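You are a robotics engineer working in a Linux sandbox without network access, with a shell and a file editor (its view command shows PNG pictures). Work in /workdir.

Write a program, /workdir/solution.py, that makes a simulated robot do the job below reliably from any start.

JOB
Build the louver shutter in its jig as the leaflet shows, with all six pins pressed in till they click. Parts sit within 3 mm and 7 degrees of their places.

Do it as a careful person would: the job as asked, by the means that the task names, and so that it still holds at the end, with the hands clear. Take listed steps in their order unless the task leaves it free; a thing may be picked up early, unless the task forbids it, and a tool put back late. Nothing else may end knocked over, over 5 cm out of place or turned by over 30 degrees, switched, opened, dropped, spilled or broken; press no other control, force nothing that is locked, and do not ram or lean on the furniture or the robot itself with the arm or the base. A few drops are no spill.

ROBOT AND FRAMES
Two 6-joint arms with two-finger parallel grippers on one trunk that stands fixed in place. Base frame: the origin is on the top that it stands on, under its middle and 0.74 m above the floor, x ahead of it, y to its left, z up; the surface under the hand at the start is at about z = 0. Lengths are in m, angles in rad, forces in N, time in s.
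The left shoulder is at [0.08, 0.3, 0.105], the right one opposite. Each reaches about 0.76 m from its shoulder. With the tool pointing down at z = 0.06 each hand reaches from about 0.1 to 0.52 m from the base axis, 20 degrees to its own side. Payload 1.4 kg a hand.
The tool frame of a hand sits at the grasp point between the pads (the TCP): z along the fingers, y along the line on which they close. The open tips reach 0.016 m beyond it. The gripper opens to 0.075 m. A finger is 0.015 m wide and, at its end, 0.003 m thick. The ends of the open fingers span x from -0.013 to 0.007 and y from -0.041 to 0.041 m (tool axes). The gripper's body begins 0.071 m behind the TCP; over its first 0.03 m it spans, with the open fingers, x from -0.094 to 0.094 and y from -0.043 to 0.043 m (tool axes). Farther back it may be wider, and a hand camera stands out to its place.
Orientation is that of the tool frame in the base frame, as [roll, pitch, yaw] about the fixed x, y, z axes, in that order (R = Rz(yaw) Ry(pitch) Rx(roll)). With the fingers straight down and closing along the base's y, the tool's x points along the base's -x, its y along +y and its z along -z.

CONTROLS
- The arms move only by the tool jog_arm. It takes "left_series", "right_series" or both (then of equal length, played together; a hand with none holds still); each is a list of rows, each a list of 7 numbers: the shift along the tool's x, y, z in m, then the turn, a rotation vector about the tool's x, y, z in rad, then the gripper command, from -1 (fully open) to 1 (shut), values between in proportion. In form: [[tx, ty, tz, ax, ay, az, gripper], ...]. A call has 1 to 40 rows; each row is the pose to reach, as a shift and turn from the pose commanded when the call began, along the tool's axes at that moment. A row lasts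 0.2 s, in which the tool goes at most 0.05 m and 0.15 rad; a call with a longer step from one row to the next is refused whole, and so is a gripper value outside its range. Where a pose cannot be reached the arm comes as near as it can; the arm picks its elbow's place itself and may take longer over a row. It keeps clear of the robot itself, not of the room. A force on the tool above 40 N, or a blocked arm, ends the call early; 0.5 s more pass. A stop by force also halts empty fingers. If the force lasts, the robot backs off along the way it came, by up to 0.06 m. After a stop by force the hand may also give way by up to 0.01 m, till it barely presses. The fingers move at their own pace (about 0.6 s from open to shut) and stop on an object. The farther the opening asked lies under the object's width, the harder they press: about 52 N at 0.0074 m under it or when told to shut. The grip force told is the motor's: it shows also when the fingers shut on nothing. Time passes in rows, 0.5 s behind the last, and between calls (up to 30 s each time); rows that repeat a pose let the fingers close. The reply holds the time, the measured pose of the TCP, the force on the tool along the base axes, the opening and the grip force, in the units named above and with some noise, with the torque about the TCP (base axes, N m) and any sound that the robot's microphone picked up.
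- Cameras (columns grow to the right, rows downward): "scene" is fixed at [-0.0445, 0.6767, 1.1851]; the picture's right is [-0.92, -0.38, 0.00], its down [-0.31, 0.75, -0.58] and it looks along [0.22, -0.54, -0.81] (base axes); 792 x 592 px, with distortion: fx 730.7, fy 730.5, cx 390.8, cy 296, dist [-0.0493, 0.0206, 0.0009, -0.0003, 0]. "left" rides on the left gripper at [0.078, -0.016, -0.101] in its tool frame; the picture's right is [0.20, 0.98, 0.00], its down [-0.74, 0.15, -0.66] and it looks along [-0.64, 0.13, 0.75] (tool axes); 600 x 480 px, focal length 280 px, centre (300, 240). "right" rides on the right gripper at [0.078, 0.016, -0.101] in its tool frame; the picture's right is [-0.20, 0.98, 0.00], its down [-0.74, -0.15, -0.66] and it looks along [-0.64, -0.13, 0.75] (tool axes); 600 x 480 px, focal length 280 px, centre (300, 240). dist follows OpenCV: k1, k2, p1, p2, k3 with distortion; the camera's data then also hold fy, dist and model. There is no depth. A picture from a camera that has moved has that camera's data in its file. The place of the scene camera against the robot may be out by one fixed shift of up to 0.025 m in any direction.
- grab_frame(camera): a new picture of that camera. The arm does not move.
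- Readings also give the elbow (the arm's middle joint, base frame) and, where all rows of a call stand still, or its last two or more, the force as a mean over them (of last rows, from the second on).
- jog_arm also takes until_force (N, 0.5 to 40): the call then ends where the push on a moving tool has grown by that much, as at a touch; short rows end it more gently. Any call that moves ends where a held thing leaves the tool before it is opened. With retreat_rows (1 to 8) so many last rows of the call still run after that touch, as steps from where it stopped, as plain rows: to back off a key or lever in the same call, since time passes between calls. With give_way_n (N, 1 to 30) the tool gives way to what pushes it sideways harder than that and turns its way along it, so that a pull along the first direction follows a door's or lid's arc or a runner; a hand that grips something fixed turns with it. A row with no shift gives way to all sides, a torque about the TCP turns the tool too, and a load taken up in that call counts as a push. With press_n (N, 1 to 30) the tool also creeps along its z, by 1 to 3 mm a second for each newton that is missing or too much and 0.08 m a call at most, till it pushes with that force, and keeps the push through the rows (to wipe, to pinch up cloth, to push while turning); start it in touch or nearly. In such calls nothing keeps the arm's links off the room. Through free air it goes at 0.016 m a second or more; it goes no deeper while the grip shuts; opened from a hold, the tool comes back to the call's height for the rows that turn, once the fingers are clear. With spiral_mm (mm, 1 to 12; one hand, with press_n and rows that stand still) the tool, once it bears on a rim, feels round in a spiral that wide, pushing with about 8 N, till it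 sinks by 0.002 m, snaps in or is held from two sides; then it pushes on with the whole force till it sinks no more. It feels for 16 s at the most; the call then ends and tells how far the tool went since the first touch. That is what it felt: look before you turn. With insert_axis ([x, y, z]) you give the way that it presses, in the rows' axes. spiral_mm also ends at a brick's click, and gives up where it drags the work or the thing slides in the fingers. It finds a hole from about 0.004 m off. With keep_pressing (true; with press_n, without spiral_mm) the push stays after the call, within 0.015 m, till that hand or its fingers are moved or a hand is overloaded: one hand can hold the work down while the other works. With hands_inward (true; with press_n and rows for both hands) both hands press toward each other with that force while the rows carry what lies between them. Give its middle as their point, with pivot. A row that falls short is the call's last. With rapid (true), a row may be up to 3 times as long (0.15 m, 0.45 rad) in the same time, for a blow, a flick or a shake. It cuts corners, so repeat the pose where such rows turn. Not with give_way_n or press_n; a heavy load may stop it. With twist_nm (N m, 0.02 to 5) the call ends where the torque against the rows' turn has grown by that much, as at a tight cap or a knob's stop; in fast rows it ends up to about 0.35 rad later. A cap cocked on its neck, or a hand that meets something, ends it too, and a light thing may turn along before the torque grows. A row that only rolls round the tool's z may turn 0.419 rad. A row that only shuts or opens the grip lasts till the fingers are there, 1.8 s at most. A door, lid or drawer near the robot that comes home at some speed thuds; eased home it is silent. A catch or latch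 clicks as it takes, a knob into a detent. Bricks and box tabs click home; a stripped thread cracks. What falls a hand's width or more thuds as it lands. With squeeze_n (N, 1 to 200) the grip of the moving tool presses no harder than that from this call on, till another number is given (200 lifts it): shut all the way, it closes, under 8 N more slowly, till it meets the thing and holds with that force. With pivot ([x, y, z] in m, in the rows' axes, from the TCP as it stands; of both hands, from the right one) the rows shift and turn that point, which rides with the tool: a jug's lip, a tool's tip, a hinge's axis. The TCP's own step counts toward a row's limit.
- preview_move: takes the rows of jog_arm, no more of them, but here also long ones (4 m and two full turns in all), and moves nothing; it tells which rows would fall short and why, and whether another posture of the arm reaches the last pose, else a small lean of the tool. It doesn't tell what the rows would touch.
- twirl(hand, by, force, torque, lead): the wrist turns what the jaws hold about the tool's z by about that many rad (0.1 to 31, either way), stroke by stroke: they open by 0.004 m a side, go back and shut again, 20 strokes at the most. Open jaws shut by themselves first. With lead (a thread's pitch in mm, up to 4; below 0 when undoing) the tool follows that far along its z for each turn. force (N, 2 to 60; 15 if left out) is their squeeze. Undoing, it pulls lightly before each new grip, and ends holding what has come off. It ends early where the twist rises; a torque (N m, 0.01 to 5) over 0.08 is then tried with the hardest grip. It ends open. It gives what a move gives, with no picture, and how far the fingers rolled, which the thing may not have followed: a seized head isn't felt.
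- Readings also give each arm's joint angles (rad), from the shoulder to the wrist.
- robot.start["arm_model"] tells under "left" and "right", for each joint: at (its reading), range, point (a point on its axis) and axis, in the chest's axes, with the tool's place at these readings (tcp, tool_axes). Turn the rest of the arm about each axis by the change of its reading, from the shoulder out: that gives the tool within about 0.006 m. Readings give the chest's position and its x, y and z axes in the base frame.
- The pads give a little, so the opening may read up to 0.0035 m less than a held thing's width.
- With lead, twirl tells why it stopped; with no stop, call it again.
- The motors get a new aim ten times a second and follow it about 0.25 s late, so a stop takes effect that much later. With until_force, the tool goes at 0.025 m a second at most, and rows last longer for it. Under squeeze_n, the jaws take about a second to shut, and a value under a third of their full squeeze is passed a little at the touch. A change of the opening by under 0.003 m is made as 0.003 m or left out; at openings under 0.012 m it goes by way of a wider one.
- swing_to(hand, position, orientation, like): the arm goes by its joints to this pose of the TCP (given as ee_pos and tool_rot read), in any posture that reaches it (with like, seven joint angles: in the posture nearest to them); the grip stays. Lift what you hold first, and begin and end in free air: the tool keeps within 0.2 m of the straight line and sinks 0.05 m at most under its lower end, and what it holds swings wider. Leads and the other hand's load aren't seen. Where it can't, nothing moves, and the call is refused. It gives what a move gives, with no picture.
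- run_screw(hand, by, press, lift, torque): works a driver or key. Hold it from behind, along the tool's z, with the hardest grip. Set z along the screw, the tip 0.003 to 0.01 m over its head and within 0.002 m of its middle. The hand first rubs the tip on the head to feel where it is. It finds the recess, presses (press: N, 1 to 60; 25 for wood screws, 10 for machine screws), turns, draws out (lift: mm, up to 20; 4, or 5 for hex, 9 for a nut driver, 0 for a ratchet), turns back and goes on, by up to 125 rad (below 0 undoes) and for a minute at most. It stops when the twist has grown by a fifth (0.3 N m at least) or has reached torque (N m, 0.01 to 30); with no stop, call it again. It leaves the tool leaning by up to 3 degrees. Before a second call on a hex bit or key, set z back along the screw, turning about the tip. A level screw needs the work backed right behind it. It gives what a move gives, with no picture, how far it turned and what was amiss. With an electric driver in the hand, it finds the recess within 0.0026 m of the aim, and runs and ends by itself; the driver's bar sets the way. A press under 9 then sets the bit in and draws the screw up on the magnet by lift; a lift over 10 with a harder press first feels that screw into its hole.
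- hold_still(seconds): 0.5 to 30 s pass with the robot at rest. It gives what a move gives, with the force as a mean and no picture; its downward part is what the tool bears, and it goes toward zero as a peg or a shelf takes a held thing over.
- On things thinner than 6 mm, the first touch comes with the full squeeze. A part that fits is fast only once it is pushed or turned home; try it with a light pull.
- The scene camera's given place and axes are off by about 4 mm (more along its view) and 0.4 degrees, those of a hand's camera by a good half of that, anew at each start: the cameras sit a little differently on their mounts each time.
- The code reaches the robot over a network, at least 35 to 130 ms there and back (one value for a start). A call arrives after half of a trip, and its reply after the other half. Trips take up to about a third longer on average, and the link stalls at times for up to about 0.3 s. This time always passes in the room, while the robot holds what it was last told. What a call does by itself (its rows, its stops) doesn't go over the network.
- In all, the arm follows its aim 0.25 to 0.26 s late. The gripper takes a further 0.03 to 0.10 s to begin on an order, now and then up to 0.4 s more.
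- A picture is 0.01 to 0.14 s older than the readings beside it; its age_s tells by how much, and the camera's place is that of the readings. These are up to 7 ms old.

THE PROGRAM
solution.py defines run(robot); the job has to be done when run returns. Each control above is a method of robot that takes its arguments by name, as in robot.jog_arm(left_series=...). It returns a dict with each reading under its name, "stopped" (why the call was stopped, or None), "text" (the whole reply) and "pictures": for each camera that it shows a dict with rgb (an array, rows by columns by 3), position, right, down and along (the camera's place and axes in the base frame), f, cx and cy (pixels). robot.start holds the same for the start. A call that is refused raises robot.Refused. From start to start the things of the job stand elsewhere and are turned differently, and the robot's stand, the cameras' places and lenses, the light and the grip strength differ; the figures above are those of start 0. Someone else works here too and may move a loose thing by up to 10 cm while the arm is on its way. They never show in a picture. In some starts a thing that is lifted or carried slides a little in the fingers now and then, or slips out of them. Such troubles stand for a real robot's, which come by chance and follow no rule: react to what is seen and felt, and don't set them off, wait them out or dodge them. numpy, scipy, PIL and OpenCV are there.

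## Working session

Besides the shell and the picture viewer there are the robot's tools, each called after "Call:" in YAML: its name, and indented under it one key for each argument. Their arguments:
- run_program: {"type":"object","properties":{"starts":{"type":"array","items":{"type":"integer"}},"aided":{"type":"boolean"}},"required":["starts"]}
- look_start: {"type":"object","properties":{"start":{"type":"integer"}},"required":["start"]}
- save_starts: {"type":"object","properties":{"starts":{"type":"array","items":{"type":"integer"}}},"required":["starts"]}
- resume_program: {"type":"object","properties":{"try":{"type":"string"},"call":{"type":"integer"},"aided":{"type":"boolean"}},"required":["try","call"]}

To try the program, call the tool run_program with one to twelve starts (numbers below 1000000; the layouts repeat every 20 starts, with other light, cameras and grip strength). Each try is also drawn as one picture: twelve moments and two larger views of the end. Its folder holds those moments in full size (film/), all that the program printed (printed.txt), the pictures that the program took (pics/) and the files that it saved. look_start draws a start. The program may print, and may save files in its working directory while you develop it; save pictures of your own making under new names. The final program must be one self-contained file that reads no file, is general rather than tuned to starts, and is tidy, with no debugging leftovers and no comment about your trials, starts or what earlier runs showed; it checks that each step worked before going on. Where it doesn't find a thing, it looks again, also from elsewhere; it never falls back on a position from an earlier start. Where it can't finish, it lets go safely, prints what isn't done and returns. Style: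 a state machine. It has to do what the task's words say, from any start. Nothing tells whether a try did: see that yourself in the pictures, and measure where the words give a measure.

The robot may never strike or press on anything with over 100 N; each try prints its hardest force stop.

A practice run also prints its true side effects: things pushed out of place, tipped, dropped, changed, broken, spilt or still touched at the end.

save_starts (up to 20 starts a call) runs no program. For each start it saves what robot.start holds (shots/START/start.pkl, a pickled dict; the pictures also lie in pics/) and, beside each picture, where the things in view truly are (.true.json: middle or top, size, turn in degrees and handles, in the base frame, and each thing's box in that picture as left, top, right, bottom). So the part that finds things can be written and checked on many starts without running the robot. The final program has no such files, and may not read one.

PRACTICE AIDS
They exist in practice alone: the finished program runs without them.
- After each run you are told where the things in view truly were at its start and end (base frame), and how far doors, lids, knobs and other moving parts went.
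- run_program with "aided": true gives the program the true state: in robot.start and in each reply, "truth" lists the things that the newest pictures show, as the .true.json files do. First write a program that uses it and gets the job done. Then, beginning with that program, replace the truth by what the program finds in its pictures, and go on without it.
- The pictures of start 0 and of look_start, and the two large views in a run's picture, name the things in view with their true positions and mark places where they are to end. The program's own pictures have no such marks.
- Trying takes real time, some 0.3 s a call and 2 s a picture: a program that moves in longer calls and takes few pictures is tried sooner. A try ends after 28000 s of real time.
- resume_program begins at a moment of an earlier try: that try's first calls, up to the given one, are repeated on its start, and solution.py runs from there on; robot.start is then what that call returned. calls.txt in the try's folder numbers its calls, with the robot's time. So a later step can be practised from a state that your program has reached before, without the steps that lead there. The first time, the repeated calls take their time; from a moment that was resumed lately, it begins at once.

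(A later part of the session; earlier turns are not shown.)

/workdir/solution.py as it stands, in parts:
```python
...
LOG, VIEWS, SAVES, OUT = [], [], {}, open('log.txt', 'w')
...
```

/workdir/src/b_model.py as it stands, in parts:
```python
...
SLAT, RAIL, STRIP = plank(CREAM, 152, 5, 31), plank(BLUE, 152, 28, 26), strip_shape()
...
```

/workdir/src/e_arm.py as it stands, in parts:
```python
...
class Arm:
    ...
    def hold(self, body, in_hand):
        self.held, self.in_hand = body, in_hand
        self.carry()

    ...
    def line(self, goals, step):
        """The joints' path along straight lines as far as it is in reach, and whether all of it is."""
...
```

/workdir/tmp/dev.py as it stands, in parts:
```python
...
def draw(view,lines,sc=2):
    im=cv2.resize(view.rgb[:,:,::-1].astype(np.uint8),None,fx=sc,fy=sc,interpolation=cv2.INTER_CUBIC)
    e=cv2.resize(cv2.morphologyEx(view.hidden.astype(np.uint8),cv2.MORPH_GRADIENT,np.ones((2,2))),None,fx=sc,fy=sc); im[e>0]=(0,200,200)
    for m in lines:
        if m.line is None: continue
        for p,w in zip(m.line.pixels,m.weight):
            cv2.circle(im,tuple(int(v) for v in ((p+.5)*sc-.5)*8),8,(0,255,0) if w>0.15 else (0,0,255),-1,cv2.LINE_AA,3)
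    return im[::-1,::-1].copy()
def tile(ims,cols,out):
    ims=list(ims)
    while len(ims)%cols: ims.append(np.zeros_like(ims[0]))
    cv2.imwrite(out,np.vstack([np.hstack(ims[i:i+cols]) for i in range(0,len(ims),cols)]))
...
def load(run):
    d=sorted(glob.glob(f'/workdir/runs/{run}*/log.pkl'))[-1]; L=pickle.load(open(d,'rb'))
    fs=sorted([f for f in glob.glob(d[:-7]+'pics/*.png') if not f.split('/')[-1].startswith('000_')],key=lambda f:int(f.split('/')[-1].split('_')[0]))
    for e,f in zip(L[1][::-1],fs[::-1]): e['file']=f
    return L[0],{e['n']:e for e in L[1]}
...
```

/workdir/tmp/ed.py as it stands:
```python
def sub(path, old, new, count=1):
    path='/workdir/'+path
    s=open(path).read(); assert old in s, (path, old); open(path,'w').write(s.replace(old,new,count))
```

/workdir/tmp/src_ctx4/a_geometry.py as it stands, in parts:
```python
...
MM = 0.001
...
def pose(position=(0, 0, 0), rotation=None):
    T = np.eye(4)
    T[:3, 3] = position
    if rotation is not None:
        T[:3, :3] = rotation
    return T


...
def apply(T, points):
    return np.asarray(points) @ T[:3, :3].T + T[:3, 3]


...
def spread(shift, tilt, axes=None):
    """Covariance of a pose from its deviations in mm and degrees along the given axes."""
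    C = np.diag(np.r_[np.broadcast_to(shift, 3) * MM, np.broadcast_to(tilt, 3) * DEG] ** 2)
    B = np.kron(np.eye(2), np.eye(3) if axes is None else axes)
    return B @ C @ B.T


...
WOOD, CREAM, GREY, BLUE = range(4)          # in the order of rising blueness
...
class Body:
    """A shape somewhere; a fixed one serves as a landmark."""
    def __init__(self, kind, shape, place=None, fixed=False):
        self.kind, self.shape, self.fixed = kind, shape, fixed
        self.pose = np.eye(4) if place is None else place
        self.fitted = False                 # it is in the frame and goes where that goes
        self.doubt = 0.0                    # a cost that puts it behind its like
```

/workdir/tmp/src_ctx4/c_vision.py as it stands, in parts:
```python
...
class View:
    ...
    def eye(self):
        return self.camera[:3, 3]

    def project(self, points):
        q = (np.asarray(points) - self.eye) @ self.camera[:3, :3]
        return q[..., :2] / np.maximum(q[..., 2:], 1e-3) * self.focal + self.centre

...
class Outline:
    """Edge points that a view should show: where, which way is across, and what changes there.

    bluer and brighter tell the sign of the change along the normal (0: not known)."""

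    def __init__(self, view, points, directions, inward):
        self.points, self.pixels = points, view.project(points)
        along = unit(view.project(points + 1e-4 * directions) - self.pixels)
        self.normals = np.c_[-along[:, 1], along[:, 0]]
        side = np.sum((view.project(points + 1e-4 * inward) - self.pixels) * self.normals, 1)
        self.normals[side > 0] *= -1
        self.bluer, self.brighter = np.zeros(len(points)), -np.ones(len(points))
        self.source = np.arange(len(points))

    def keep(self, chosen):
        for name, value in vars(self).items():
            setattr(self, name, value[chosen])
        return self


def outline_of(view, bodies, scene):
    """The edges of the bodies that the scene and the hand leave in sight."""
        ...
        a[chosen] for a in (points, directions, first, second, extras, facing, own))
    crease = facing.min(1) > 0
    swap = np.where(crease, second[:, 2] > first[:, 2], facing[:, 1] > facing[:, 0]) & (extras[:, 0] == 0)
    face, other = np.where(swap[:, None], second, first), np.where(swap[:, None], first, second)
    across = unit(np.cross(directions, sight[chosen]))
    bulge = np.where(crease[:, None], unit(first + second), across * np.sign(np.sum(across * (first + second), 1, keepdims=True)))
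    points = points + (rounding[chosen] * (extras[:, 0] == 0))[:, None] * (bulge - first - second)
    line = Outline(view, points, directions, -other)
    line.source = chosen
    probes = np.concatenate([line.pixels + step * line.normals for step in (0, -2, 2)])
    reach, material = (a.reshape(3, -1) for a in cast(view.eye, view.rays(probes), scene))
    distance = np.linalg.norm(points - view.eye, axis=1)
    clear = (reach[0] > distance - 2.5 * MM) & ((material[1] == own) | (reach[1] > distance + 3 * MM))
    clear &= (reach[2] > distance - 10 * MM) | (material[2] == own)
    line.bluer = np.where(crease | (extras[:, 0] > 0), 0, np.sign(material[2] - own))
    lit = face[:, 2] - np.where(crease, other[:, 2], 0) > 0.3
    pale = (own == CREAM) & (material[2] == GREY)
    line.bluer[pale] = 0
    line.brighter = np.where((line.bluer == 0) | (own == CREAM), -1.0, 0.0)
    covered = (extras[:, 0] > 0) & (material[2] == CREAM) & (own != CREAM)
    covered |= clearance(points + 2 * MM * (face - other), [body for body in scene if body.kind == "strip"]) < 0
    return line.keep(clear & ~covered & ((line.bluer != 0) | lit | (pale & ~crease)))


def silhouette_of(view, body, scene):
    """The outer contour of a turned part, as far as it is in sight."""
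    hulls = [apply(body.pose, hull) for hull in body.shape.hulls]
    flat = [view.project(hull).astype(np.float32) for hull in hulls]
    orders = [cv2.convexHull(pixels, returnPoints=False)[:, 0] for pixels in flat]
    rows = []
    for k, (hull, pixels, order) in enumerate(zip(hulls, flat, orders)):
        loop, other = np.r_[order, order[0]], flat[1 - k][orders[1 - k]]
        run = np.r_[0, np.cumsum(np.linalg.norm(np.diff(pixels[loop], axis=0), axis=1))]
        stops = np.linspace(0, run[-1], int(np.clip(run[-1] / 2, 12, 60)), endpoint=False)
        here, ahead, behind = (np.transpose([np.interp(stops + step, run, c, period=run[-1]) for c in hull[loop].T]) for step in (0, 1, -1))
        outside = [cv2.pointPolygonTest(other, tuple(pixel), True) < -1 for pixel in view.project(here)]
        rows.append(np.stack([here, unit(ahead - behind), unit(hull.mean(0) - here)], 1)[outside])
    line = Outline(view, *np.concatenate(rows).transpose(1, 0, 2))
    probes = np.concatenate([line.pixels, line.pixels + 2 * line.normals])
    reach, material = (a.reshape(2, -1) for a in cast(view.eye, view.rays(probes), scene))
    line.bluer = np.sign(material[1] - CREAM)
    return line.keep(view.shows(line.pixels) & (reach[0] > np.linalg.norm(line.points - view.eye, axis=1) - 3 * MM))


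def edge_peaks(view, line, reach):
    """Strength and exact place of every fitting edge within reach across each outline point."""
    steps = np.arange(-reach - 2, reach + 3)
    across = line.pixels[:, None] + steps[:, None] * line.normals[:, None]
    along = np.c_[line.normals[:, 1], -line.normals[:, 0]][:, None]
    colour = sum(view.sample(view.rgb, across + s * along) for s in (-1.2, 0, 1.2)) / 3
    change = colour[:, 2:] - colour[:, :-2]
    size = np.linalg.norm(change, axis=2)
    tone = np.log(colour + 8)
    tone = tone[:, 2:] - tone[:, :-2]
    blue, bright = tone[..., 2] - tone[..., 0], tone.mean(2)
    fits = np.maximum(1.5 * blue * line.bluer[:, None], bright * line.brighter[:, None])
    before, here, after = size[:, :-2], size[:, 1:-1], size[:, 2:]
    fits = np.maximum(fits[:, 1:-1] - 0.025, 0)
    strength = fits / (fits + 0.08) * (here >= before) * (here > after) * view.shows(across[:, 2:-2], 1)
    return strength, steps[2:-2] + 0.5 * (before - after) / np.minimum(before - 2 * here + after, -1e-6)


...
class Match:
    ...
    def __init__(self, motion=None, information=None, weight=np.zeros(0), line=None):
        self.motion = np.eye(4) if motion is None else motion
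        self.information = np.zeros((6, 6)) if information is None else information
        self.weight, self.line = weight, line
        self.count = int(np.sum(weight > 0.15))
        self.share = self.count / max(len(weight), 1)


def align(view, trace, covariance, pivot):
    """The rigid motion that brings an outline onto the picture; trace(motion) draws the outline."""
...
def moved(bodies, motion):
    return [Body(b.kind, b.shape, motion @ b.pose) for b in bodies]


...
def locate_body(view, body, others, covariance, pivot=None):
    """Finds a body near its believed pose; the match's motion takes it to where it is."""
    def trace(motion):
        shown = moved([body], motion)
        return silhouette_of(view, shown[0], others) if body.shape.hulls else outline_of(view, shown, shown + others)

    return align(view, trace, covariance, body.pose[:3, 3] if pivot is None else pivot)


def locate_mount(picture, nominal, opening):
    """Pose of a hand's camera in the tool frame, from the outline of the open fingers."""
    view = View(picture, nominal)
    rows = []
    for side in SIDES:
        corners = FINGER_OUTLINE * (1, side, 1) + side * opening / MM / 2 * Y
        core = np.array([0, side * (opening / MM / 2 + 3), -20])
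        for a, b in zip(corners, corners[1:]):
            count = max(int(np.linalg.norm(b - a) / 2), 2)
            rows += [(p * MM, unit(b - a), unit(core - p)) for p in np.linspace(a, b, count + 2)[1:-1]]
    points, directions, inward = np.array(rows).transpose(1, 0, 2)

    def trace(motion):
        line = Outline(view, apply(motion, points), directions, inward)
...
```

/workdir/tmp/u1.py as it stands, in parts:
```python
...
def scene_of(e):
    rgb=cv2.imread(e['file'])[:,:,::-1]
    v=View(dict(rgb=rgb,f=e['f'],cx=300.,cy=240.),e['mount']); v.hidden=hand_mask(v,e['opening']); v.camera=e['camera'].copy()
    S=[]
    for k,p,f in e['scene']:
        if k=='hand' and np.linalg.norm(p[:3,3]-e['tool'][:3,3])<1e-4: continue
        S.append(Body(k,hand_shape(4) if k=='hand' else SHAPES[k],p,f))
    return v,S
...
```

```bash
cd /workdir/tmp && export OMP_NUM_THREADS=1 && python - <<'EOF'
from ed import sub
sub('src/a_geometry.py', '''        self.doubt = 0.0  ''', '''        self.aloft = False                  # it is in a hand, lit from any side and with anything behind it
        self.doubt = 0.0  ''')
sub('src/c_vision.py', '''    bluer and brighter tell the sign of the change along the normal (0: not known)."""
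''', '''    bluer and brighter tell the sign of the change along the normal (0: not known); where either
    is set, any change will do. The few points on a plank's ends are worth more than the rest."""
''')
sub('src/c_vision.py', '''        self.source = np.arange(len(points))
''', '''        self.either, self.worth = np.zeros(len(points), bool), np.ones(len(points))
''')
sub('src/c_vision.py', '''    line.source = chosen
''', '')
sub('src/c_vision.py', '''    covered = (extras[:, 0] > 0)''', '''    if bodies[0].aloft:
        line.either = crease | (material[2] == own) | (material[2] == GREY) | (reach[2] > 0.35)
    if not bodies[0].fixed:
        line.worth[np.abs(directions @ bodies[0].pose[:3, 0]) < 0.5] = 3 if bodies[0].shape is SLAT else 1.5
    covered = (extras[:, 0] > 0)''')
sub('src/c_vision.py', '''((line.bluer != 0) | lit | (pale & ~crease)))''', '''((line.bluer != 0) | lit | (pale & ~crease) | line.either))''')
sub('src/c_vision.py', '''    line.bluer = np.sign(material[1] - CREAM)
''', '''    line.bluer = np.sign(material[1] - CREAM)
    line.either = body.aloft & ((material[1] == CREAM) | (reach[1] > 0.35))
''')
sub('src/c_vision.py', '''    before, here, after = size''', '''    fits[line.either] = np.maximum(1.5 * np.abs(blue), np.abs(bright))[line.either] - 0.01
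    before, here, after = size''')
sub('src/c_vision.py', '''        self.share = self.count / max(len(weight), 1)
''', '''        self.share = self.count / max(len(weight), 1)
        self.merit = -np.inf if line is None else line.worth @ (np.minimum(weight / 0.25, 2) - 1)
''')
sub('src/c_vision.py', '''    return [Body(b.kind, b.shape, motion @ b.pose) for b in bodies]
''', '''    copies = [copy(body) for body in bodies]
    for body in copies:
        body.pose = motion @ body.pose
    return copies
''')
sub('src/c_vision.py', '''    """Finds a body near its believed pose; the match's motion takes it to where it is."""
    def trace(motion):
        shown = moved([body], motion)
        return silhouette_of(view, shown[0], others) if body.shape.hulls else outline_of(view, shown, shown + others)

    return align(view, trace, covariance, body.pose[:3, 3] if pivot is None else pivot)
''', '''    """Finds a body near its believed pose; the match's motion takes it to where it is."""
    def search(start, covariance):
        def trace(motion):
            shown = moved([body], motion @ start)
            return silhouette_of(view, shown[0], others) if body.shape.hulls else outline_of(view, shown, shown + others)

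        match = align(view, trace, covariance, apply(start, body.pose[:3, 3] if pivot is None else pivot))
        match.motion = match.motion @ start
        return match

    length = np.r_[body.pose[:3, 0], 0, 0, 0]
    doubt = np.sqrt(length @ covariance @ length)
    if body.shape.hulls or doubt < 3 * MM:
        return search(np.eye(4), covariance)
    # Long edges look alike all along, so places along a plank's length are tried one by one.
    lead = covariance @ length / doubt
    covariance = covariance - np.outer(lead, lead) + np.outer(length, length) * (2.5 * MM) ** 2
    steps = np.linspace(-2.2, 2.2, 1 + 2 * int(np.ceil(2.2 * doubt / 0.006)))
    matches = [search(pose(step * doubt * length[:3]), covariance) for step in steps]
    return matches[np.argmax([match.merit - step ** 2 for match, step in zip(matches, steps)])]
''')
sub('src/e_arm.py', '''        self.held, self.in_hand = body, in_hand
''', '''        self.held, self.in_hand, body.aloft = body, in_hand, True
''')
EOF
python u1.py held 020_start4 020_start10 020_start7 2>&1 | cut -c1-170
```

```text
t4 32 pick_up<fetc rail  |  72 0.99  86.2   0.0  -0.1  -0.2  -0.0   0.0   0.0 |  72 0.99  86.3   0.1  -0.1  -0.2  -0.0   0.1   0.0 0.2s 
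t4 34 check<approa rail  |  57 0.78  44.3   0.1  -0.4  -1.4   0.0  -0.3  -0.0 |  58 0.79  47.3   0.3  -0.5  -1.8   0.1  -0.1  -0.1 0.2s 
t4 37 check<approa rail  |  50 0.68  30.2   0.7  -0.1  -0.3   0.0  -0.4   0.2 |  64 0.86  62.8   1.4   0.0   1.6   0.0   1.6   0.0 0.2s   <<
t4 48 pick_up<fetc slat  |  57 1.00  66.3  -0.0  -0.0  -0.0  -0.0  -0.0   0.0 |  57 1.00  66.4  -0.0  -0.0  -0.0  -0.0  -0.1   0.0 0.1s 
t4 50 hand_over<ha slat  |  39 0.68  30.7   0.1   0.0  -0.2   0.1  -0.0   0.0 |  40 0.67  27.2  -0.1  -0.0   0.3   0.0   2.1  -0.1 0.1s 
t4 58 hand_over<ha slat  |  45 0.79  24.8   0.9  -0.0  -0.1   0.2  -0.4   0.0 |  44 0.73  24.2   0.5  -0.0   0.4   0.1   1.2  -0.0 0.1s 
t4 70 check<approa slat  |  36 0.65   8.3   0.1  -0.0  -0.0  -0.1   0.0  -0.0 |  46 0.71  24.3   5.9  -0.3   5.6   0.4  -2.6   0.1 0.1s   <<
t4 74 check<approa slat  |  39 0.72  14.6  -0.3  -0.1   0.2   0.2  -0.2   0.0 |  50 0.75  37.8   9.9  -0.2   4.2   0.3  -0.8  -0.1 0.1s   <<
t4 77 check<slat<f slat  |  31 0.57   4.4  -0.1   0.0   0.1   0.1   0.0  -0.0 |  42 0.64  25.6  10.5  -0.0   4.0   0.0   2.2   0.0 0.1s   <<
t4 89 pick_up<fetc slat  |  57 1.00  68.6   0.0  -0.1  -0.1   0.1  -0.1   0.0 |  57 1.00  68.9   0.1  -0.1  -0.8   0.1  -0.2   0.0 0.1s 
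t4 91 hand_over<ha slat  |  52 0.90  29.6   0.3  -0.0   0.2   0.1   0.7  -0.0 |  54 0.90  43.6   0.5   0.0   0.8   0.1   1.3  -0.0 0.1s   <<
t4 104 check<approa slat  |  39 0.71  20.7  -0.1  -0.0   0.3   0.2  -0.3   0.1 |  40 0.70  29.1  -0.5  -0.2   2.8   0.3  -0.2  -0.1 0.1s   <<
t4 106 check<approa slat  |  39 0.70  24.8  -0.0   0.0   0.2   0.2  -0.1  -0.0 |  40 0.70  29.1  -0.2  -0.1   2.5   0.2   0.8  -0.1 0.1s 
t4 109 check<slat<f slat  |  43 0.81  34.4  -0.0   0.0   0.1   0.1   0.1  -0.0 |  43 0.81  34.5  -0.0  -0.0   1.1   0.1   0.8  -0.0 0.1s 
t4 121 pick_up<fetc slat  |  57 1.00  68.9  -0.0  -0.0  -0.1   0.0  -0.1   0.0 |  57 1.00  69.0   0.0  -0.1  -0.4  -0.0  -0.1   0.0 0.1s 
t4 123 hand_over<ha slat  |  51 0.89  49.1   0.1  -0.0  -0.2   0.2  -0.2   0.0 |  52 0.87  45.1  -0.1  -0.1  -0.2   0.2   1.7  -0.1 0.1s 
10 32 pick_up<fetc rail  |  72 0.99  84.4   0.0  -0.1  -0.1  -0.0   0.0   0.0 |  72 0.99  84.9   0.1  -0.1  -0.2  -0.0   0.1   0.0 0.2s 
10 34 check<approa rail  |  66 0.89  52.0   0.5  -0.0   0.2   0.0  -0.2   0.1 |  61 0.84  52.1   0.7  -0.4  -2.1   0.1  -0.6  -0.1 0.2s 
10 37 check<approa rail  |  49 0.68  19.1  -0.0  -0.1   0.1   0.0  -0.0   0.1 |  61 0.81  48.4   1.1   0.0   2.6   0.0   2.8  -0.0 0.2s   <<
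10 48 pick_up<fetc slat  |  57 1.00  68.7  -0.0   0.0  -0.0  -0.0  -0.1   0.0 |  57 1.00  68.6   0.0  -0.0  -0.2  -0.0  -0.1  -0.0 0.1s 
10 50 hand_over<ha slat  |  40 0.70  19.7  -0.0   0.0  -0.3   0.2  -0.2   0.1 |  41 0.71  31.8  -0.4  -0.1  -0.8   0.1   1.2  -0.1 0.1s   <<
10 58 hand_over<ha slat  |  40 0.70  23.6  -0.1  -0.0  -0.0   0.1   0.7   0.0 |  41 0.71  30.3   0.0  -0.1  -0.6   0.1   1.2  -0.1 0.1s   <<
10 71 check<approa slat  |  45 0.69  23.2  -0.1  -0.0   0.3   0.2   0.0  -0.0 |  46 0.70  24.8  -0.2  -0.2   2.5   0.2   0.5  -0.1 0.1s 
10 74 check<approa slat  |  46 0.71  21.8  -0.0   0.0   0.3   0.2   0.0  -0.1 |  44 0.65  16.5   3.3  -0.1   0.5   0.1  -0.5  -0.2 0.1s 
10 77 check<slat<f slat  |  40 0.70  14.8  -1.1   0.0   0.1   0.1  -0.1  -0.0 |  44 0.75  23.5  -1.4  -0.0   2.0   0.1   2.2   0.0 0.1s   <<
10 89 pick_up<fetc slat  |  57 1.00  66.8  -0.0  -0.1  -0.2   0.1  -0.1   0.0 |  56 0.98  67.3   0.1  -0.1  -1.0   0.1  -0.2   0.0 0.1s 
10 91 hand_over<ha slat  |  46 0.79  27.8  -0.5  -0.1  -0.0   0.2   0.8   0.0 |  45 0.78  35.5   0.1  -0.2  -2.0   0.2  -1.0   0.1 0.1s   <<
t7 32 pick_up<fetc rail  |  77 0.99  89.7   0.0  -0.0  -0.1  -0.1   0.0   0.0 |  77 0.99  90.3   0.0  -0.1  -0.2  -0.1   0.0   0.0 0.2s 
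t7 34 check<approa rail  |  71 0.92  72.4   0.5  -0.3  -1.0  -0.0   0.3  -0.2 |  76 0.97  86.2   0.6  -0.4  -1.4  -0.0   0.4  -0.2 0.2s   <<
t7 36 check<approa rail  |  56 0.73  37.4   0.1  -0.1  -0.1   0.0   0.0   0.1 |  75 0.96  78.9   1.0  -0.6  -1.9   0.0   0.8  -0.3 0.2s   <<
t7 47 pick_up<fetc slat  |  59 0.92  58.3  -0.0   0.0  -0.0  -0.0  -0.1  -0.0 |  58 0.92  55.3  -0.0   0.0  -0.1  -0.0  -0.1   0.0 0.1s 
t7 49 hand_over<ha slat  |  41 0.68  19.7  -0.1  -0.0   0.3  -0.1   0.1   0.1 |  41 0.68  26.8  -0.3   0.1   2.0  -0.1   0.7   0.1 0.1s   <<
t7 62 check<approa slat  |  43 0.68  20.1  -0.0  -0.0   0.2   0.2  -0.2  -0.0 |  46 0.72  37.7  -1.0  -0.2   3.9   0.3   3.2   0.0 0.1s   <<
t7 65 check<approa slat  |  42 0.70  27.6  -1.9   0.0   0.0   0.1  -0.4  -0.1 |  46 0.72  39.9  -0.8  -0.1   3.4   0.2   3.1   0.1 0.1s   <<
t7 68 check<slat<f slat  |  45 0.82  35.3  -0.0   0.0   0.1   0.1   0.0  -0.0 |  46 0.81  34.8   0.2  -0.0   1.4   0.1   1.0  -0.0 0.1s 
t7 80 pick_up<fetc slat  |  59 0.92  58.7  -0.0  -0.0  -0.1   0.1  -0.1   0.0 |  57 0.92  56.4   0.0  -0.1  -0.5   0.1  -0.2   0.0 0.1s 
t7 82 hand_over<ha slat  |  39 0.64  13.4   0.0  -0.0   0.2  -0.1  -0.1   0.1 |  41 0.68  22.6  -0.2   0.1   2.3  -0.2   0.7   0.1 0.1s   <<
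t7 94 check<approa slat  |  46 0.70  28.7  -0.0  -0.1   0.2   0.2  -0.0   0.0 |  45 0.68  28.2  -0.2  -0.2   1.4   0.2   0.2  -0.0 0.1s 
t7 96 check<approa slat  |  45 0.68  25.0  -0.0  -0.0   0.2   0.1  -0.0  -0.0 |  45 0.68  24.5  -0.1  -0.1   1.0   0.1   0.1  -0.0 0.1s 
t7 99 check<slat<f slat  |  42 0.70  29.2  -0.0   0.0   0.0   0.0  -0.0  -0.0 |  42 0.70  29.1   0.0  -0.0   0.2   0.0   0.1  -0.0 0.1s 
t7 111 pick_up<fetc slat  |  60 1.00  74.8  -0.0  -0.0  -0.1   0.0  -0.1   0.0 |  60 1.00  74.8   0.0  -0.1  -0.3   0.0  -0.1   0.0 0.1s 
t7 113 hand_over<ha slat  |  44 0.73  40.6   0.1   0.0  -0.2   0.1  -0.1   0.0 |  42 0.72  38.4  -0.3   0.0   0.3   0.0   1.8  -0.1 0.1s 
t7 121 hand_over<ha slat  |  39 0.67  17.2  -0.2   0.1  -0.0   0.0   0.4  -0.0 |  42 0.72  38.3  -0.3   0.0   0.5  -0.0   1.8  -0.1 0.1s   <<
t7 129 hand_over<ha slat  |  42 0.72  35.6  -0.0   0.1  -0.2   0.0  -0.3   0.0 |  42 0.72  38.2  -0.3   0.1   0.5  -0.0   1.8  -0.1 0.1s 
t7 137 hand_over<ha slat  |  41 0.68  32.8   0.0   0.1  -0.2   0.0  -0.3   0.0 |  41 0.71  37.2  -0.3   0.0   0.5  -0.0   1.8  -0.1 0.1s 
```

```bash
cd /workdir/tmp && export OMP_NUM_THREADS=1 && cat > u2.py <<'EOF'
from u1 import *
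top=[];bot=[]
for a in sys.argv[1:]:
    run,n=a.split(':'); LOG,V=load('020_start'+run); e=V[int(n)]
    v,S=scene_of(e); T=e['tool']; P=min([b for b in S if b.kind in('slat','rail')],key=lambda b:np.linalg.norm(b.pose[:3,3]-T[:3,3])); P.aloft=True
    O=[b for b in S if b is not P]; R=T[:3,:3]
    m=locate_body(v,P,O,spread((1.5,.3,.8),(.3,1,.3),R),T[:3,3])
    u=(v.size-1-v.project(apply(T,(0.052,0,0.012)))).astype(int)
    for L,ms in ((top,[]),(bot,[m])):
        im=draw(v,ms,5); im=im[(u[1]-80)*5:(u[1]+90)*5,(u[0]-28)*5:(u[0]+28)*5].copy(); cv2.putText(im,a,(5,18),0,0.6,(0,255,255),2); L.append(im)
tile([x for p in zip(top,bot) for x in p],len(top)*2,'a.png')
EOF
python u2.py 7:62 4:104 7:111
```

```text
(no output)
```

View /workdir/tmp/a.png

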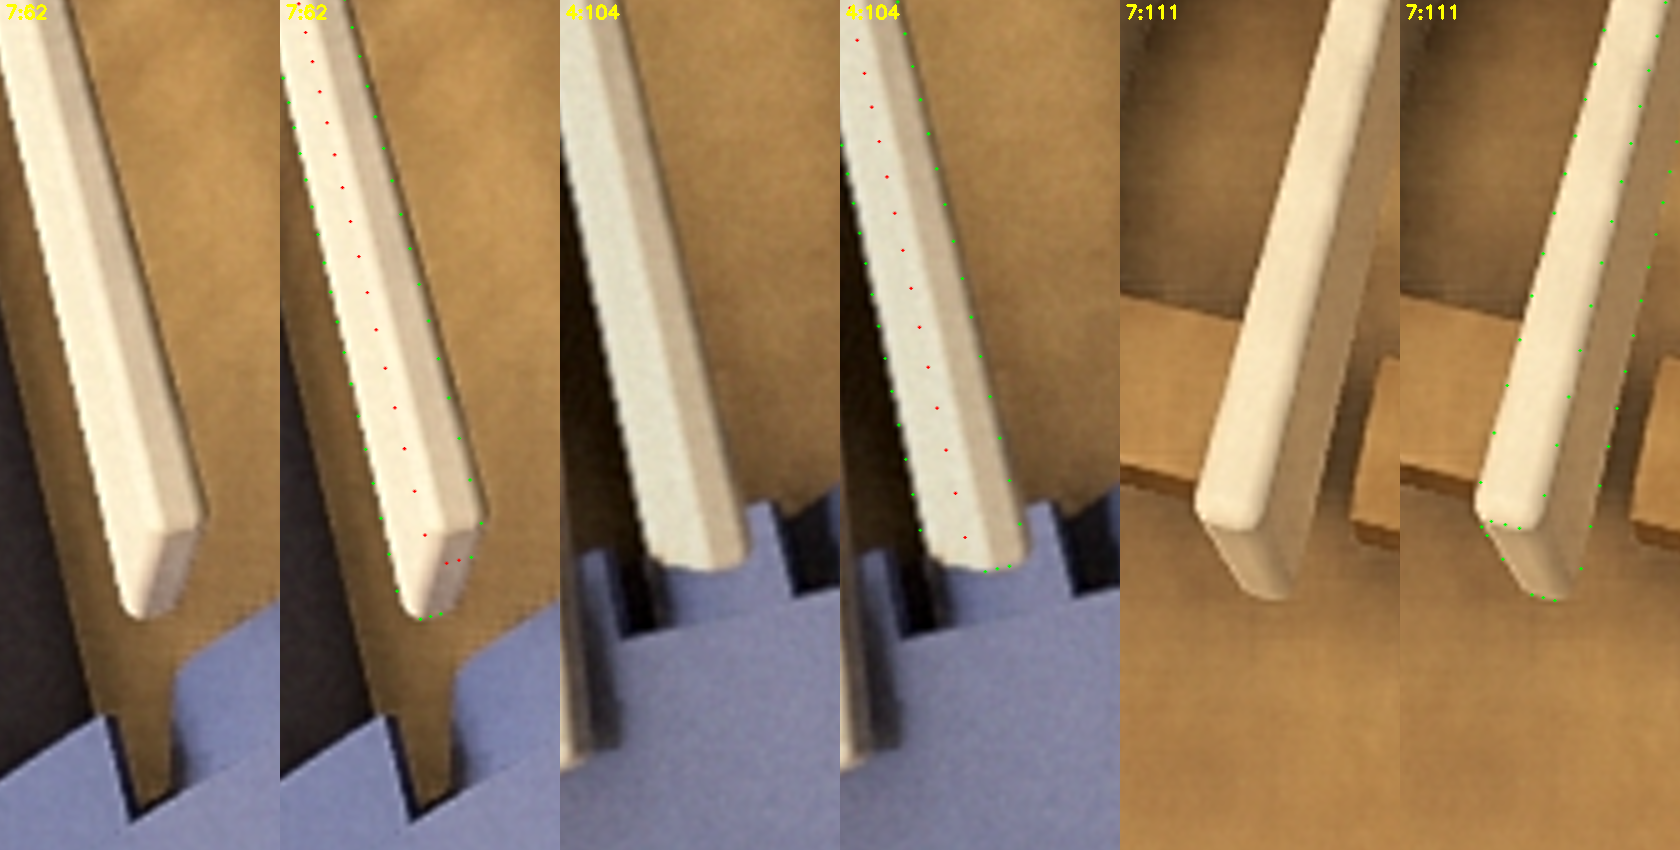

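```bash
cd /workdir/tmp && export OMP_NUM_THREADS=1 && python - <<'EOF'
from ed import sub
sub('src/c_vision.py', '''        line.either = crease | (material[2] == own) | (material[2] == GREY) | (reach[2] > 0.35)
''', '''        line.either = (~crease | (np.abs(directions @ bodies[0].pose[:3, 0]) < 0.5)) & ((material[2] == own) | (material[2] == GREY) | (reach[2] > 0.35) | crease)
        lit &= face[:, 2] > 0.85
''')
EOF
python u1.py held 020_start4 020_start10 020_start7 2>&1 | grep -v pick_up | cut -c1-170; python u1.py take 020_start4 020_start10 020_start7 020_start0 2>&1 | cut -c1-170
```

```text
t4 34 check<approa rail  |  58 0.78  41.9  -0.5  -0.1  -0.3   0.1  -0.9   0.2 |  62 0.84  49.3  -0.1   0.1   0.7   0.0   0.1   0.1 0.2s   <<
t4 37 check<approa rail  |  49 0.68  28.8   1.6  -0.1  -0.5   0.0  -0.7   0.2 |  63 0.85  62.6   1.5  -0.0   1.5   0.0   1.6   0.0 0.2s   <<
t4 50 hand_over<ha slat  |  40 0.95  49.5   0.1   0.0  -0.2   0.1  -0.1   0.0 |  40 0.89  40.2  -0.1  -0.0   0.3   0.0   2.1  -0.1 0.1s 
t4 58 hand_over<ha slat  |  36 0.84  26.1   0.1  -0.0  -0.0   0.1   0.3  -0.1 |  39 0.87  32.2   0.5  -0.1   0.2   0.1   1.2  -0.1 0.1s   <<
t4 70 check<approa slat  |  33 0.85  20.5   0.0   0.0   0.0  -0.0   0.0   0.0 |  49 0.98  44.4   5.9  -0.3   5.5   0.4  -3.6  -0.0 0.1s   <<
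t4 74 check<approa slat  |  35 0.92  24.8  -0.3  -0.1   0.2   0.2  -0.2   0.0 |  46 0.98  50.8   9.9  -0.2   4.2   0.3  -0.8  -0.1 0.1s   <<
t4 77 check<slat<f slat  |  31 0.82  18.6  -0.1   0.0   0.1   0.1   0.0  -0.0 |  43 0.93  45.0  10.5  -0.0   4.0   0.0   2.1   0.0 0.1s   <<
t4 91 hand_over<ha slat  |  42 0.98  32.4   0.3  -0.0   0.2   0.0   0.7  -0.1 |  44 0.98  44.1   0.5  -0.0   0.7   0.0   1.3  -0.1 0.1s   <<
t4 104 check<approa slat  |  39 1.00  37.1  -0.1  -0.0   0.3   0.2  -0.3   0.1 |  40 1.00  46.0  -0.5  -0.2   2.9   0.3  -0.2  -0.1 0.1s   <<
t4 106 check<approa slat  |  39 1.00  42.1  -0.0   0.0   0.2   0.2  -0.1  -0.0 |  40 1.00  46.0  -0.2  -0.1   2.5   0.2   0.8  -0.1 0.1s 
t4 109 check<slat<f slat  |  36 1.00  39.0  -0.0   0.0   0.1   0.1   0.0  -0.0 |  36 1.00  39.2   0.0  -0.0   1.2   0.1   1.1  -0.0 0.1s 
t4 123 hand_over<ha slat  |  37 0.84  24.5  -0.9  -0.0  -0.2   0.2   0.2  -0.0 |  40 0.89  41.4  -0.2  -0.1   0.2   0.1   1.8  -0.1 0.1s   <<
10 34 check<approa rail  |  65 0.87  49.6   0.5  -0.0   0.2   0.0  -0.2   0.1 |  65 0.87  48.0   0.5   0.0   0.3   0.0  -0.3   0.1 0.2s 
10 37 check<approa rail  |  47 0.65  19.1   1.4  -0.1  -0.3   0.0  -0.4   0.1 |  61 0.81  49.1   1.0   0.0   2.7   0.0   2.8  -0.0 0.2s   <<
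10 50 hand_over<ha slat  |  39 0.93  36.5  -0.7  -0.0  -0.1   0.1   0.6  -0.0 |  41 0.95  43.5  -0.3  -0.1  -0.9   0.1   1.2  -0.1 0.1s   <<
10 58 hand_over<ha slat  |  40 0.95  37.9  -0.1  -0.0  -0.0   0.1   0.7  -0.0 |  41 0.95  43.8   0.0  -0.1  -0.6   0.1   1.2  -0.1 0.1s 
10 71 check<approa slat  |  45 0.88  37.3  -0.1  -0.0   0.3   0.2   0.0  -0.0 |  46 0.90  40.0  -0.2  -0.2   2.5   0.3   0.5  -0.1 0.1s 
10 74 check<approa slat  |  46 0.90  35.4  -0.0   0.0   0.3   0.2   0.0  -0.1 |  44 0.85  26.6   3.3  -0.1   0.6   0.1  -0.4  -0.2 0.1s 
10 77 check<slat<f slat  |  36 0.86  25.0  -1.1   0.0   0.1   0.1  -0.1  -0.0 |  41 0.87  33.4  -1.4  -0.0   2.1   0.1   2.2   0.0 0.1s   <<
10 91 hand_over<ha slat  |  40 0.95  34.3  -0.0  -0.1  -0.3   0.2  -0.4   0.1 |  41 0.95  45.8  -0.3  -0.2  -0.8   0.2   1.2  -0.1 0.1s   <<
t7 34 check<approa rail  |  63 0.82  35.8   0.2  -0.1  -0.3   0.0  -0.1  -0.0 |  69 0.91  64.1   0.3   0.1   0.2   0.1  -0.8   0.1 0.2s   <<
t7 36 check<approa rail  |  60 0.78  44.9  -0.0  -0.0   0.1   0.0  -0.1   0.1 |  76 0.97  75.7   1.0  -0.6  -1.9  -0.0   0.8  -0.3 0.2s   <<
t7 49 hand_over<ha slat  |  41 0.68  19.7  -0.1  -0.0   0.3  -0.1   0.1   0.1 |  41 0.68  26.6  -0.2   0.1   1.9  -0.1   0.6   0.1 0.1s   <<
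t7 62 check<approa slat  |  43 0.93  36.6  -0.0  -0.0   0.2   0.2  -0.2  -0.0 |  46 0.98  54.0  -1.0  -0.2   4.0   0.3   3.2   0.0 0.1s   <<
t7 65 check<approa slat  |  42 0.95  42.3  -1.9   0.0   0.0   0.1  -0.4  -0.1 |  46 0.98  55.0  -0.8  -0.1   3.5   0.2   3.1   0.1 0.1s   <<
t7 68 check<slat<f slat  |  38 1.00  44.0  -0.0   0.0   0.1   0.1   0.0  -0.0 |  39 0.97  44.0   0.2  -0.0   1.4   0.1   1.0  -0.0 0.1s 
t7 82 hand_over<ha slat  |  39 0.64  13.4   0.0  -0.0   0.2  -0.1  -0.1   0.1 |  42 0.67  23.1   0.1  -0.2  -1.9   0.3   4.1  -0.1 0.1s   <<
t7 94 check<approa slat  |  46 0.92  44.4  -0.0  -0.1   0.2   0.2  -0.0   0.0 |  45 0.90  43.9  -0.2  -0.2   1.4   0.2   0.2  -0.0 0.1s 
t7 96 check<approa slat  |  46 0.92  41.2  -0.0  -0.0   0.2   0.1  -0.0  -0.0 |  45 0.90  40.9  -0.1  -0.1   1.0   0.1   0.1  -0.0 0.1s 
t7 99 check<slat<f slat  |  42 0.98  45.7  -0.0   0.0   0.0   0.0  -0.0  -0.0 |  42 0.98  45.7   0.0  -0.0   0.3   0.0   0.1  -0.0 0.1s 
t7 113 hand_over<ha slat  |  44 0.98  54.0   0.1   0.0  -0.2   0.1  -0.1   0.0 |  44 0.98  54.5   0.1   0.0  -0.6   0.1  -0.2  -0.0 0.1s 
t7 121 hand_over<ha slat  |  43 0.96  53.7   0.0   0.1  -0.2   0.0  -0.2   0.0 |  43 0.96  53.7   0.0   0.0  -0.4   0.0  -0.2   0.0 0.1s 
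t7 129 hand_over<ha slat  |  42 0.93  45.2   0.0   0.1  -0.2   0.0  -0.3   0.0 |  42 0.98  51.1  -0.3   0.1   0.5  -0.0   1.8  -0.1 0.1s 
t7 137 hand_over<ha slat  |  41 0.91  46.3   0.0   0.1  -0.2   0.0  -0.3   0.0 |  41 0.95  50.1  -0.3   0.1   0.4  -0.0   1.8  -0.1 0.1s 
t4 52 hand_over<ha slat  |  45 0.79  35.8   0.1   0.6  -0.1  -0.4  -0.0   0.2 |  45 0.78  32.2   2.8   0.8  -0.8  -0.8  -0.3  -0.0 0.2s 
t4 54 hand_over<ha slat  |  64 0.91  57.4   0.3   1.5   0.8   1.1  -0.1   0.2 |  68 0.96  67.8   0.2   1.3   1.5   1.5  -0.1   0.3 0.2s   <<
t4 60 hand_over<ha slat  |  54 0.89  40.3  -0.0   0.0  -0.0  -0.1  -0.0   0.0 |  64 0.97  67.4   6.3   0.2  -0.8   0.1  -0.7  -0.1 0.2s   <<
t4 62 hand_over<ha slat  |  64 0.93  50.2  -0.2   0.0  -0.0  -0.0  -0.1  -0.0 |  72 0.99  74.2   6.5   0.1   0.3   0.1  -0.7  -0.1 0.2s   <<
t4 93 hand_over<ha slat  |  55 0.92  54.6   0.1   0.0  -0.0  -0.1  -0.0   0.0 |  57 0.93  58.8   0.2   0.2  -1.7   0.0  -0.4  -0.0 0.2s 
t4 96 hand_over<ha slat  |  70 0.97  70.7   0.0  -0.0  -0.0  -0.0  -0.1  -0.0 |  70 0.97  70.2  -0.1   0.0  -0.1  -0.1  -0.5  -0.1 0.2s 
10 52 hand_over<ha slat  |  65 0.93  67.6   0.0  -0.2  -0.1  -0.6   0.1  -0.1 |  65 0.93  67.3  -0.0  -0.2   0.1  -0.9   0.0  -0.1 0.2s 
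10 54 hand_over<ha slat  |  74 0.88  76.1   1.0  -0.6  -0.6  -0.5  -0.2  -0.1 |  85 0.93  79.9  14.0   0.2  -0.5   1.9  -0.6   0.3 0.2s 
10 60 hand_over<ha slat  | 105 0.95 100.8   0.0   0.0   0.3  -0.1  -0.1  -0.1 | 104 0.94  98.1  -0.0   0.0   0.7  -0.2  -0.2  -0.1 0.2s 
10 62 hand_over<ha slat  | 109 0.92 101.8  -0.1   0.0   0.1   0.0   0.0  -0.1 | 109 0.90 100.2   2.2   0.2  -1.4   0.1  -0.2  -0.1 0.3s 
t7 51 hand_over<ha slat  |  94 0.92  80.1  -0.0  -0.0   0.4  -0.0  -0.0  -0.0 |  98 0.96  93.0   0.1   0.1  -1.3   0.0  -1.4  -0.1 0.2s   <<
t7 54 hand_over<ha slat  | 105 0.89  76.4  -0.1  -0.1   0.7  -0.0  -0.1  -0.0 | 109 0.92  97.3   2.0  -0.6   5.0  -0.4  -0.1   0.0 0.2s   <<
t7 84 hand_over<ha slat  | 106 0.88  72.0   1.1  -0.0   0.6  -0.1  -0.1  -0.0 | 109 0.92  94.7   4.2  -0.4   5.8  -0.4   0.2   0.1 0.2s   <<
t7 86 hand_over<ha slat  | 101 0.91  76.8  -0.1  -0.1   1.0   0.0  -0.2  -0.0 | 109 0.91  98.1   3.4  -0.5   4.4  -0.3  -0.4   0.0 0.2s   <<
t7 115 hand_over<ha slat  |  60 0.92  53.4  -0.8  -0.6  -0.5  -0.6   0.1  -0.3 |  58 0.89  57.2  -0.9  -0.6  -1.4  -1.0  -0.5  -0.4 0.2s 
t7 117 hand_over<ha slat  |  72 0.97  71.5  -0.8   0.3   0.1   0.9  -0.0   0.1 |  76 0.99  81.5  -1.0   0.3  -0.4   1.2  -1.1   0.1 0.2s   <<
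t7 123 hand_over<ha slat  |  59 0.88  57.0  -0.6  -1.2  -1.0  -0.6  -0.0  -0.2 |  60 0.90  61.8  -0.8  -1.2  -1.0  -0.9  -0.4  -0.3 0.2s 
t7 125 hand_over<ha slat  |  76 0.99  78.3  -0.6  -0.6   0.2   1.1  -0.1   0.2 |  78 0.99  79.4   0.6  -0.4  -1.6   1.7  -0.5   0.3 0.2s 
t7 131 hand_over<ha slat  |  62 0.98  63.0  -0.4   0.1   0.2   0.8  -0.1   0.3 |  63 1.00  67.1  -0.7   0.0   0.5   1.3  -0.8   0.4 0.2s 
t7 133 hand_over<ha slat  |  73 0.96  70.7   0.5   0.0   0.4   1.0  -0.1   0.4 |  75 0.97  79.4   0.7   0.1  -0.8   1.4  -0.4   0.4 0.2s   <<
t7 139 hand_over<ha slat  |  53 0.79  41.0  -0.8  -0.4   0.1   0.8  -0.0   0.2 |  65 0.96  66.6  -1.0  -0.5   0.7   1.1  -0.1   0.3 0.2s   <<
t7 141 hand_over<ha slat  |  72 0.94  67.1   0.4  -0.3   0.4   1.0  -0.1   0.2 |  74 0.97  80.2  -0.5  -0.2  -1.2   1.4  -0.3   0.3 0.2s   <<
t0 54 hand_over<ha slat  |  63 0.84  48.7  -0.6  -0.7  -0.7  -0.8   0.0  -0.3 |  68 0.92  61.8  -0.8  -0.6  -1.4  -1.2  -0.6  -0.5 0.2s   <<
t0 57 hand_over<ha slat  |  80 0.96  81.0  -1.1   0.2   0.4   1.2   0.1  -0.0 |  80 0.95  81.4  -0.3   0.0   2.0   1.4   0.0  -0.0 0.2s 
t0 63 hand_over<ha slat  |  65 0.97  62.7  -0.9   1.7   0.1   1.1  -0.1   0.3 |  66 1.00  72.1  -1.1   1.7  -0.3   1.7  -0.7   0.3 0.2s   <<
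t0 65 hand_over<ha slat  |  75 0.93  71.3  -0.7   1.2   0.5   1.2  -0.0   0.3 |  66 0.96  69.5  -0.6   1.3  -0.8   1.7  -0.4   0.3 0.2s 
t0 71 hand_over<ha slat  |  70 0.93  65.9  -0.6   0.3  -0.2   0.9  -0.1   0.3 |  73 0.96  70.5  -0.9   0.3  -0.2   1.5  -0.6   0.4 0.2s 
t0 73 hand_over<ha slat  |  81 0.96  84.8   0.2  -0.2   0.6   1.2  -0.0   0.2 |  82 0.98  87.0   0.4  -0.1  -1.0   1.7  -0.2   0.3 0.2s 
t0 79 hand_over<ha slat  |  67 0.87  59.7  -1.1  -0.2  -0.9  -0.6  -0.0  -0.2 |  67 0.87  64.6  -0.6   0.1  -5.1  -0.7  -0.9  -0.2 0.2s 
t0 81 hand_over<ha slat  |  78 0.93  78.6  -1.1  -0.3   0.3   1.2   0.0   0.1 |  83 0.99  90.1  -1.0  -0.2  -1.1   1.8  -0.3   0.2 0.2s   <<
```

```bash
cd /workdir; ls; wc -l src/*.py dev/*.py; cat build.sh
```

```text
build.sh
dev
pics
runs
shots
solution.py
src
start0
tmp
   154 src/a_geometry.py
   166 src/b_model.py
   397 src/c_vision.py
   164 src/d_chain.py
   258 src/e_arm.py
   242 src/f_plan.py
   184 src/g_skills.py
   168 src/h_machine.py
    30 dev/explore1.py
    21 dev/explore2.py
    20 dev/explore3.py
    94 dev/rec.py
     2 dev/resume.py
    27 dev/t_hand.py
     1 dev/t_pins.py
    14 dev/t_press.py
    19 dev/t_prev.py
    28 dev/t_rail.py
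    29 dev/t_settle.py
    33 dev/t_slat.py
     1 dev/t_slats.py
    45 dev/t_strip.py
    23 dev/t_swing.py
  2120 total
#!/bin/bash
# build.sh [dev files...] : concatenates the modules (and dev files) into solution.py
cd /workdir; cat src/[a-y]_*.py "$@" > solution.py; python -c "import ast;ast.parse(open('solution.py').read())" && wc -l solution.py
```

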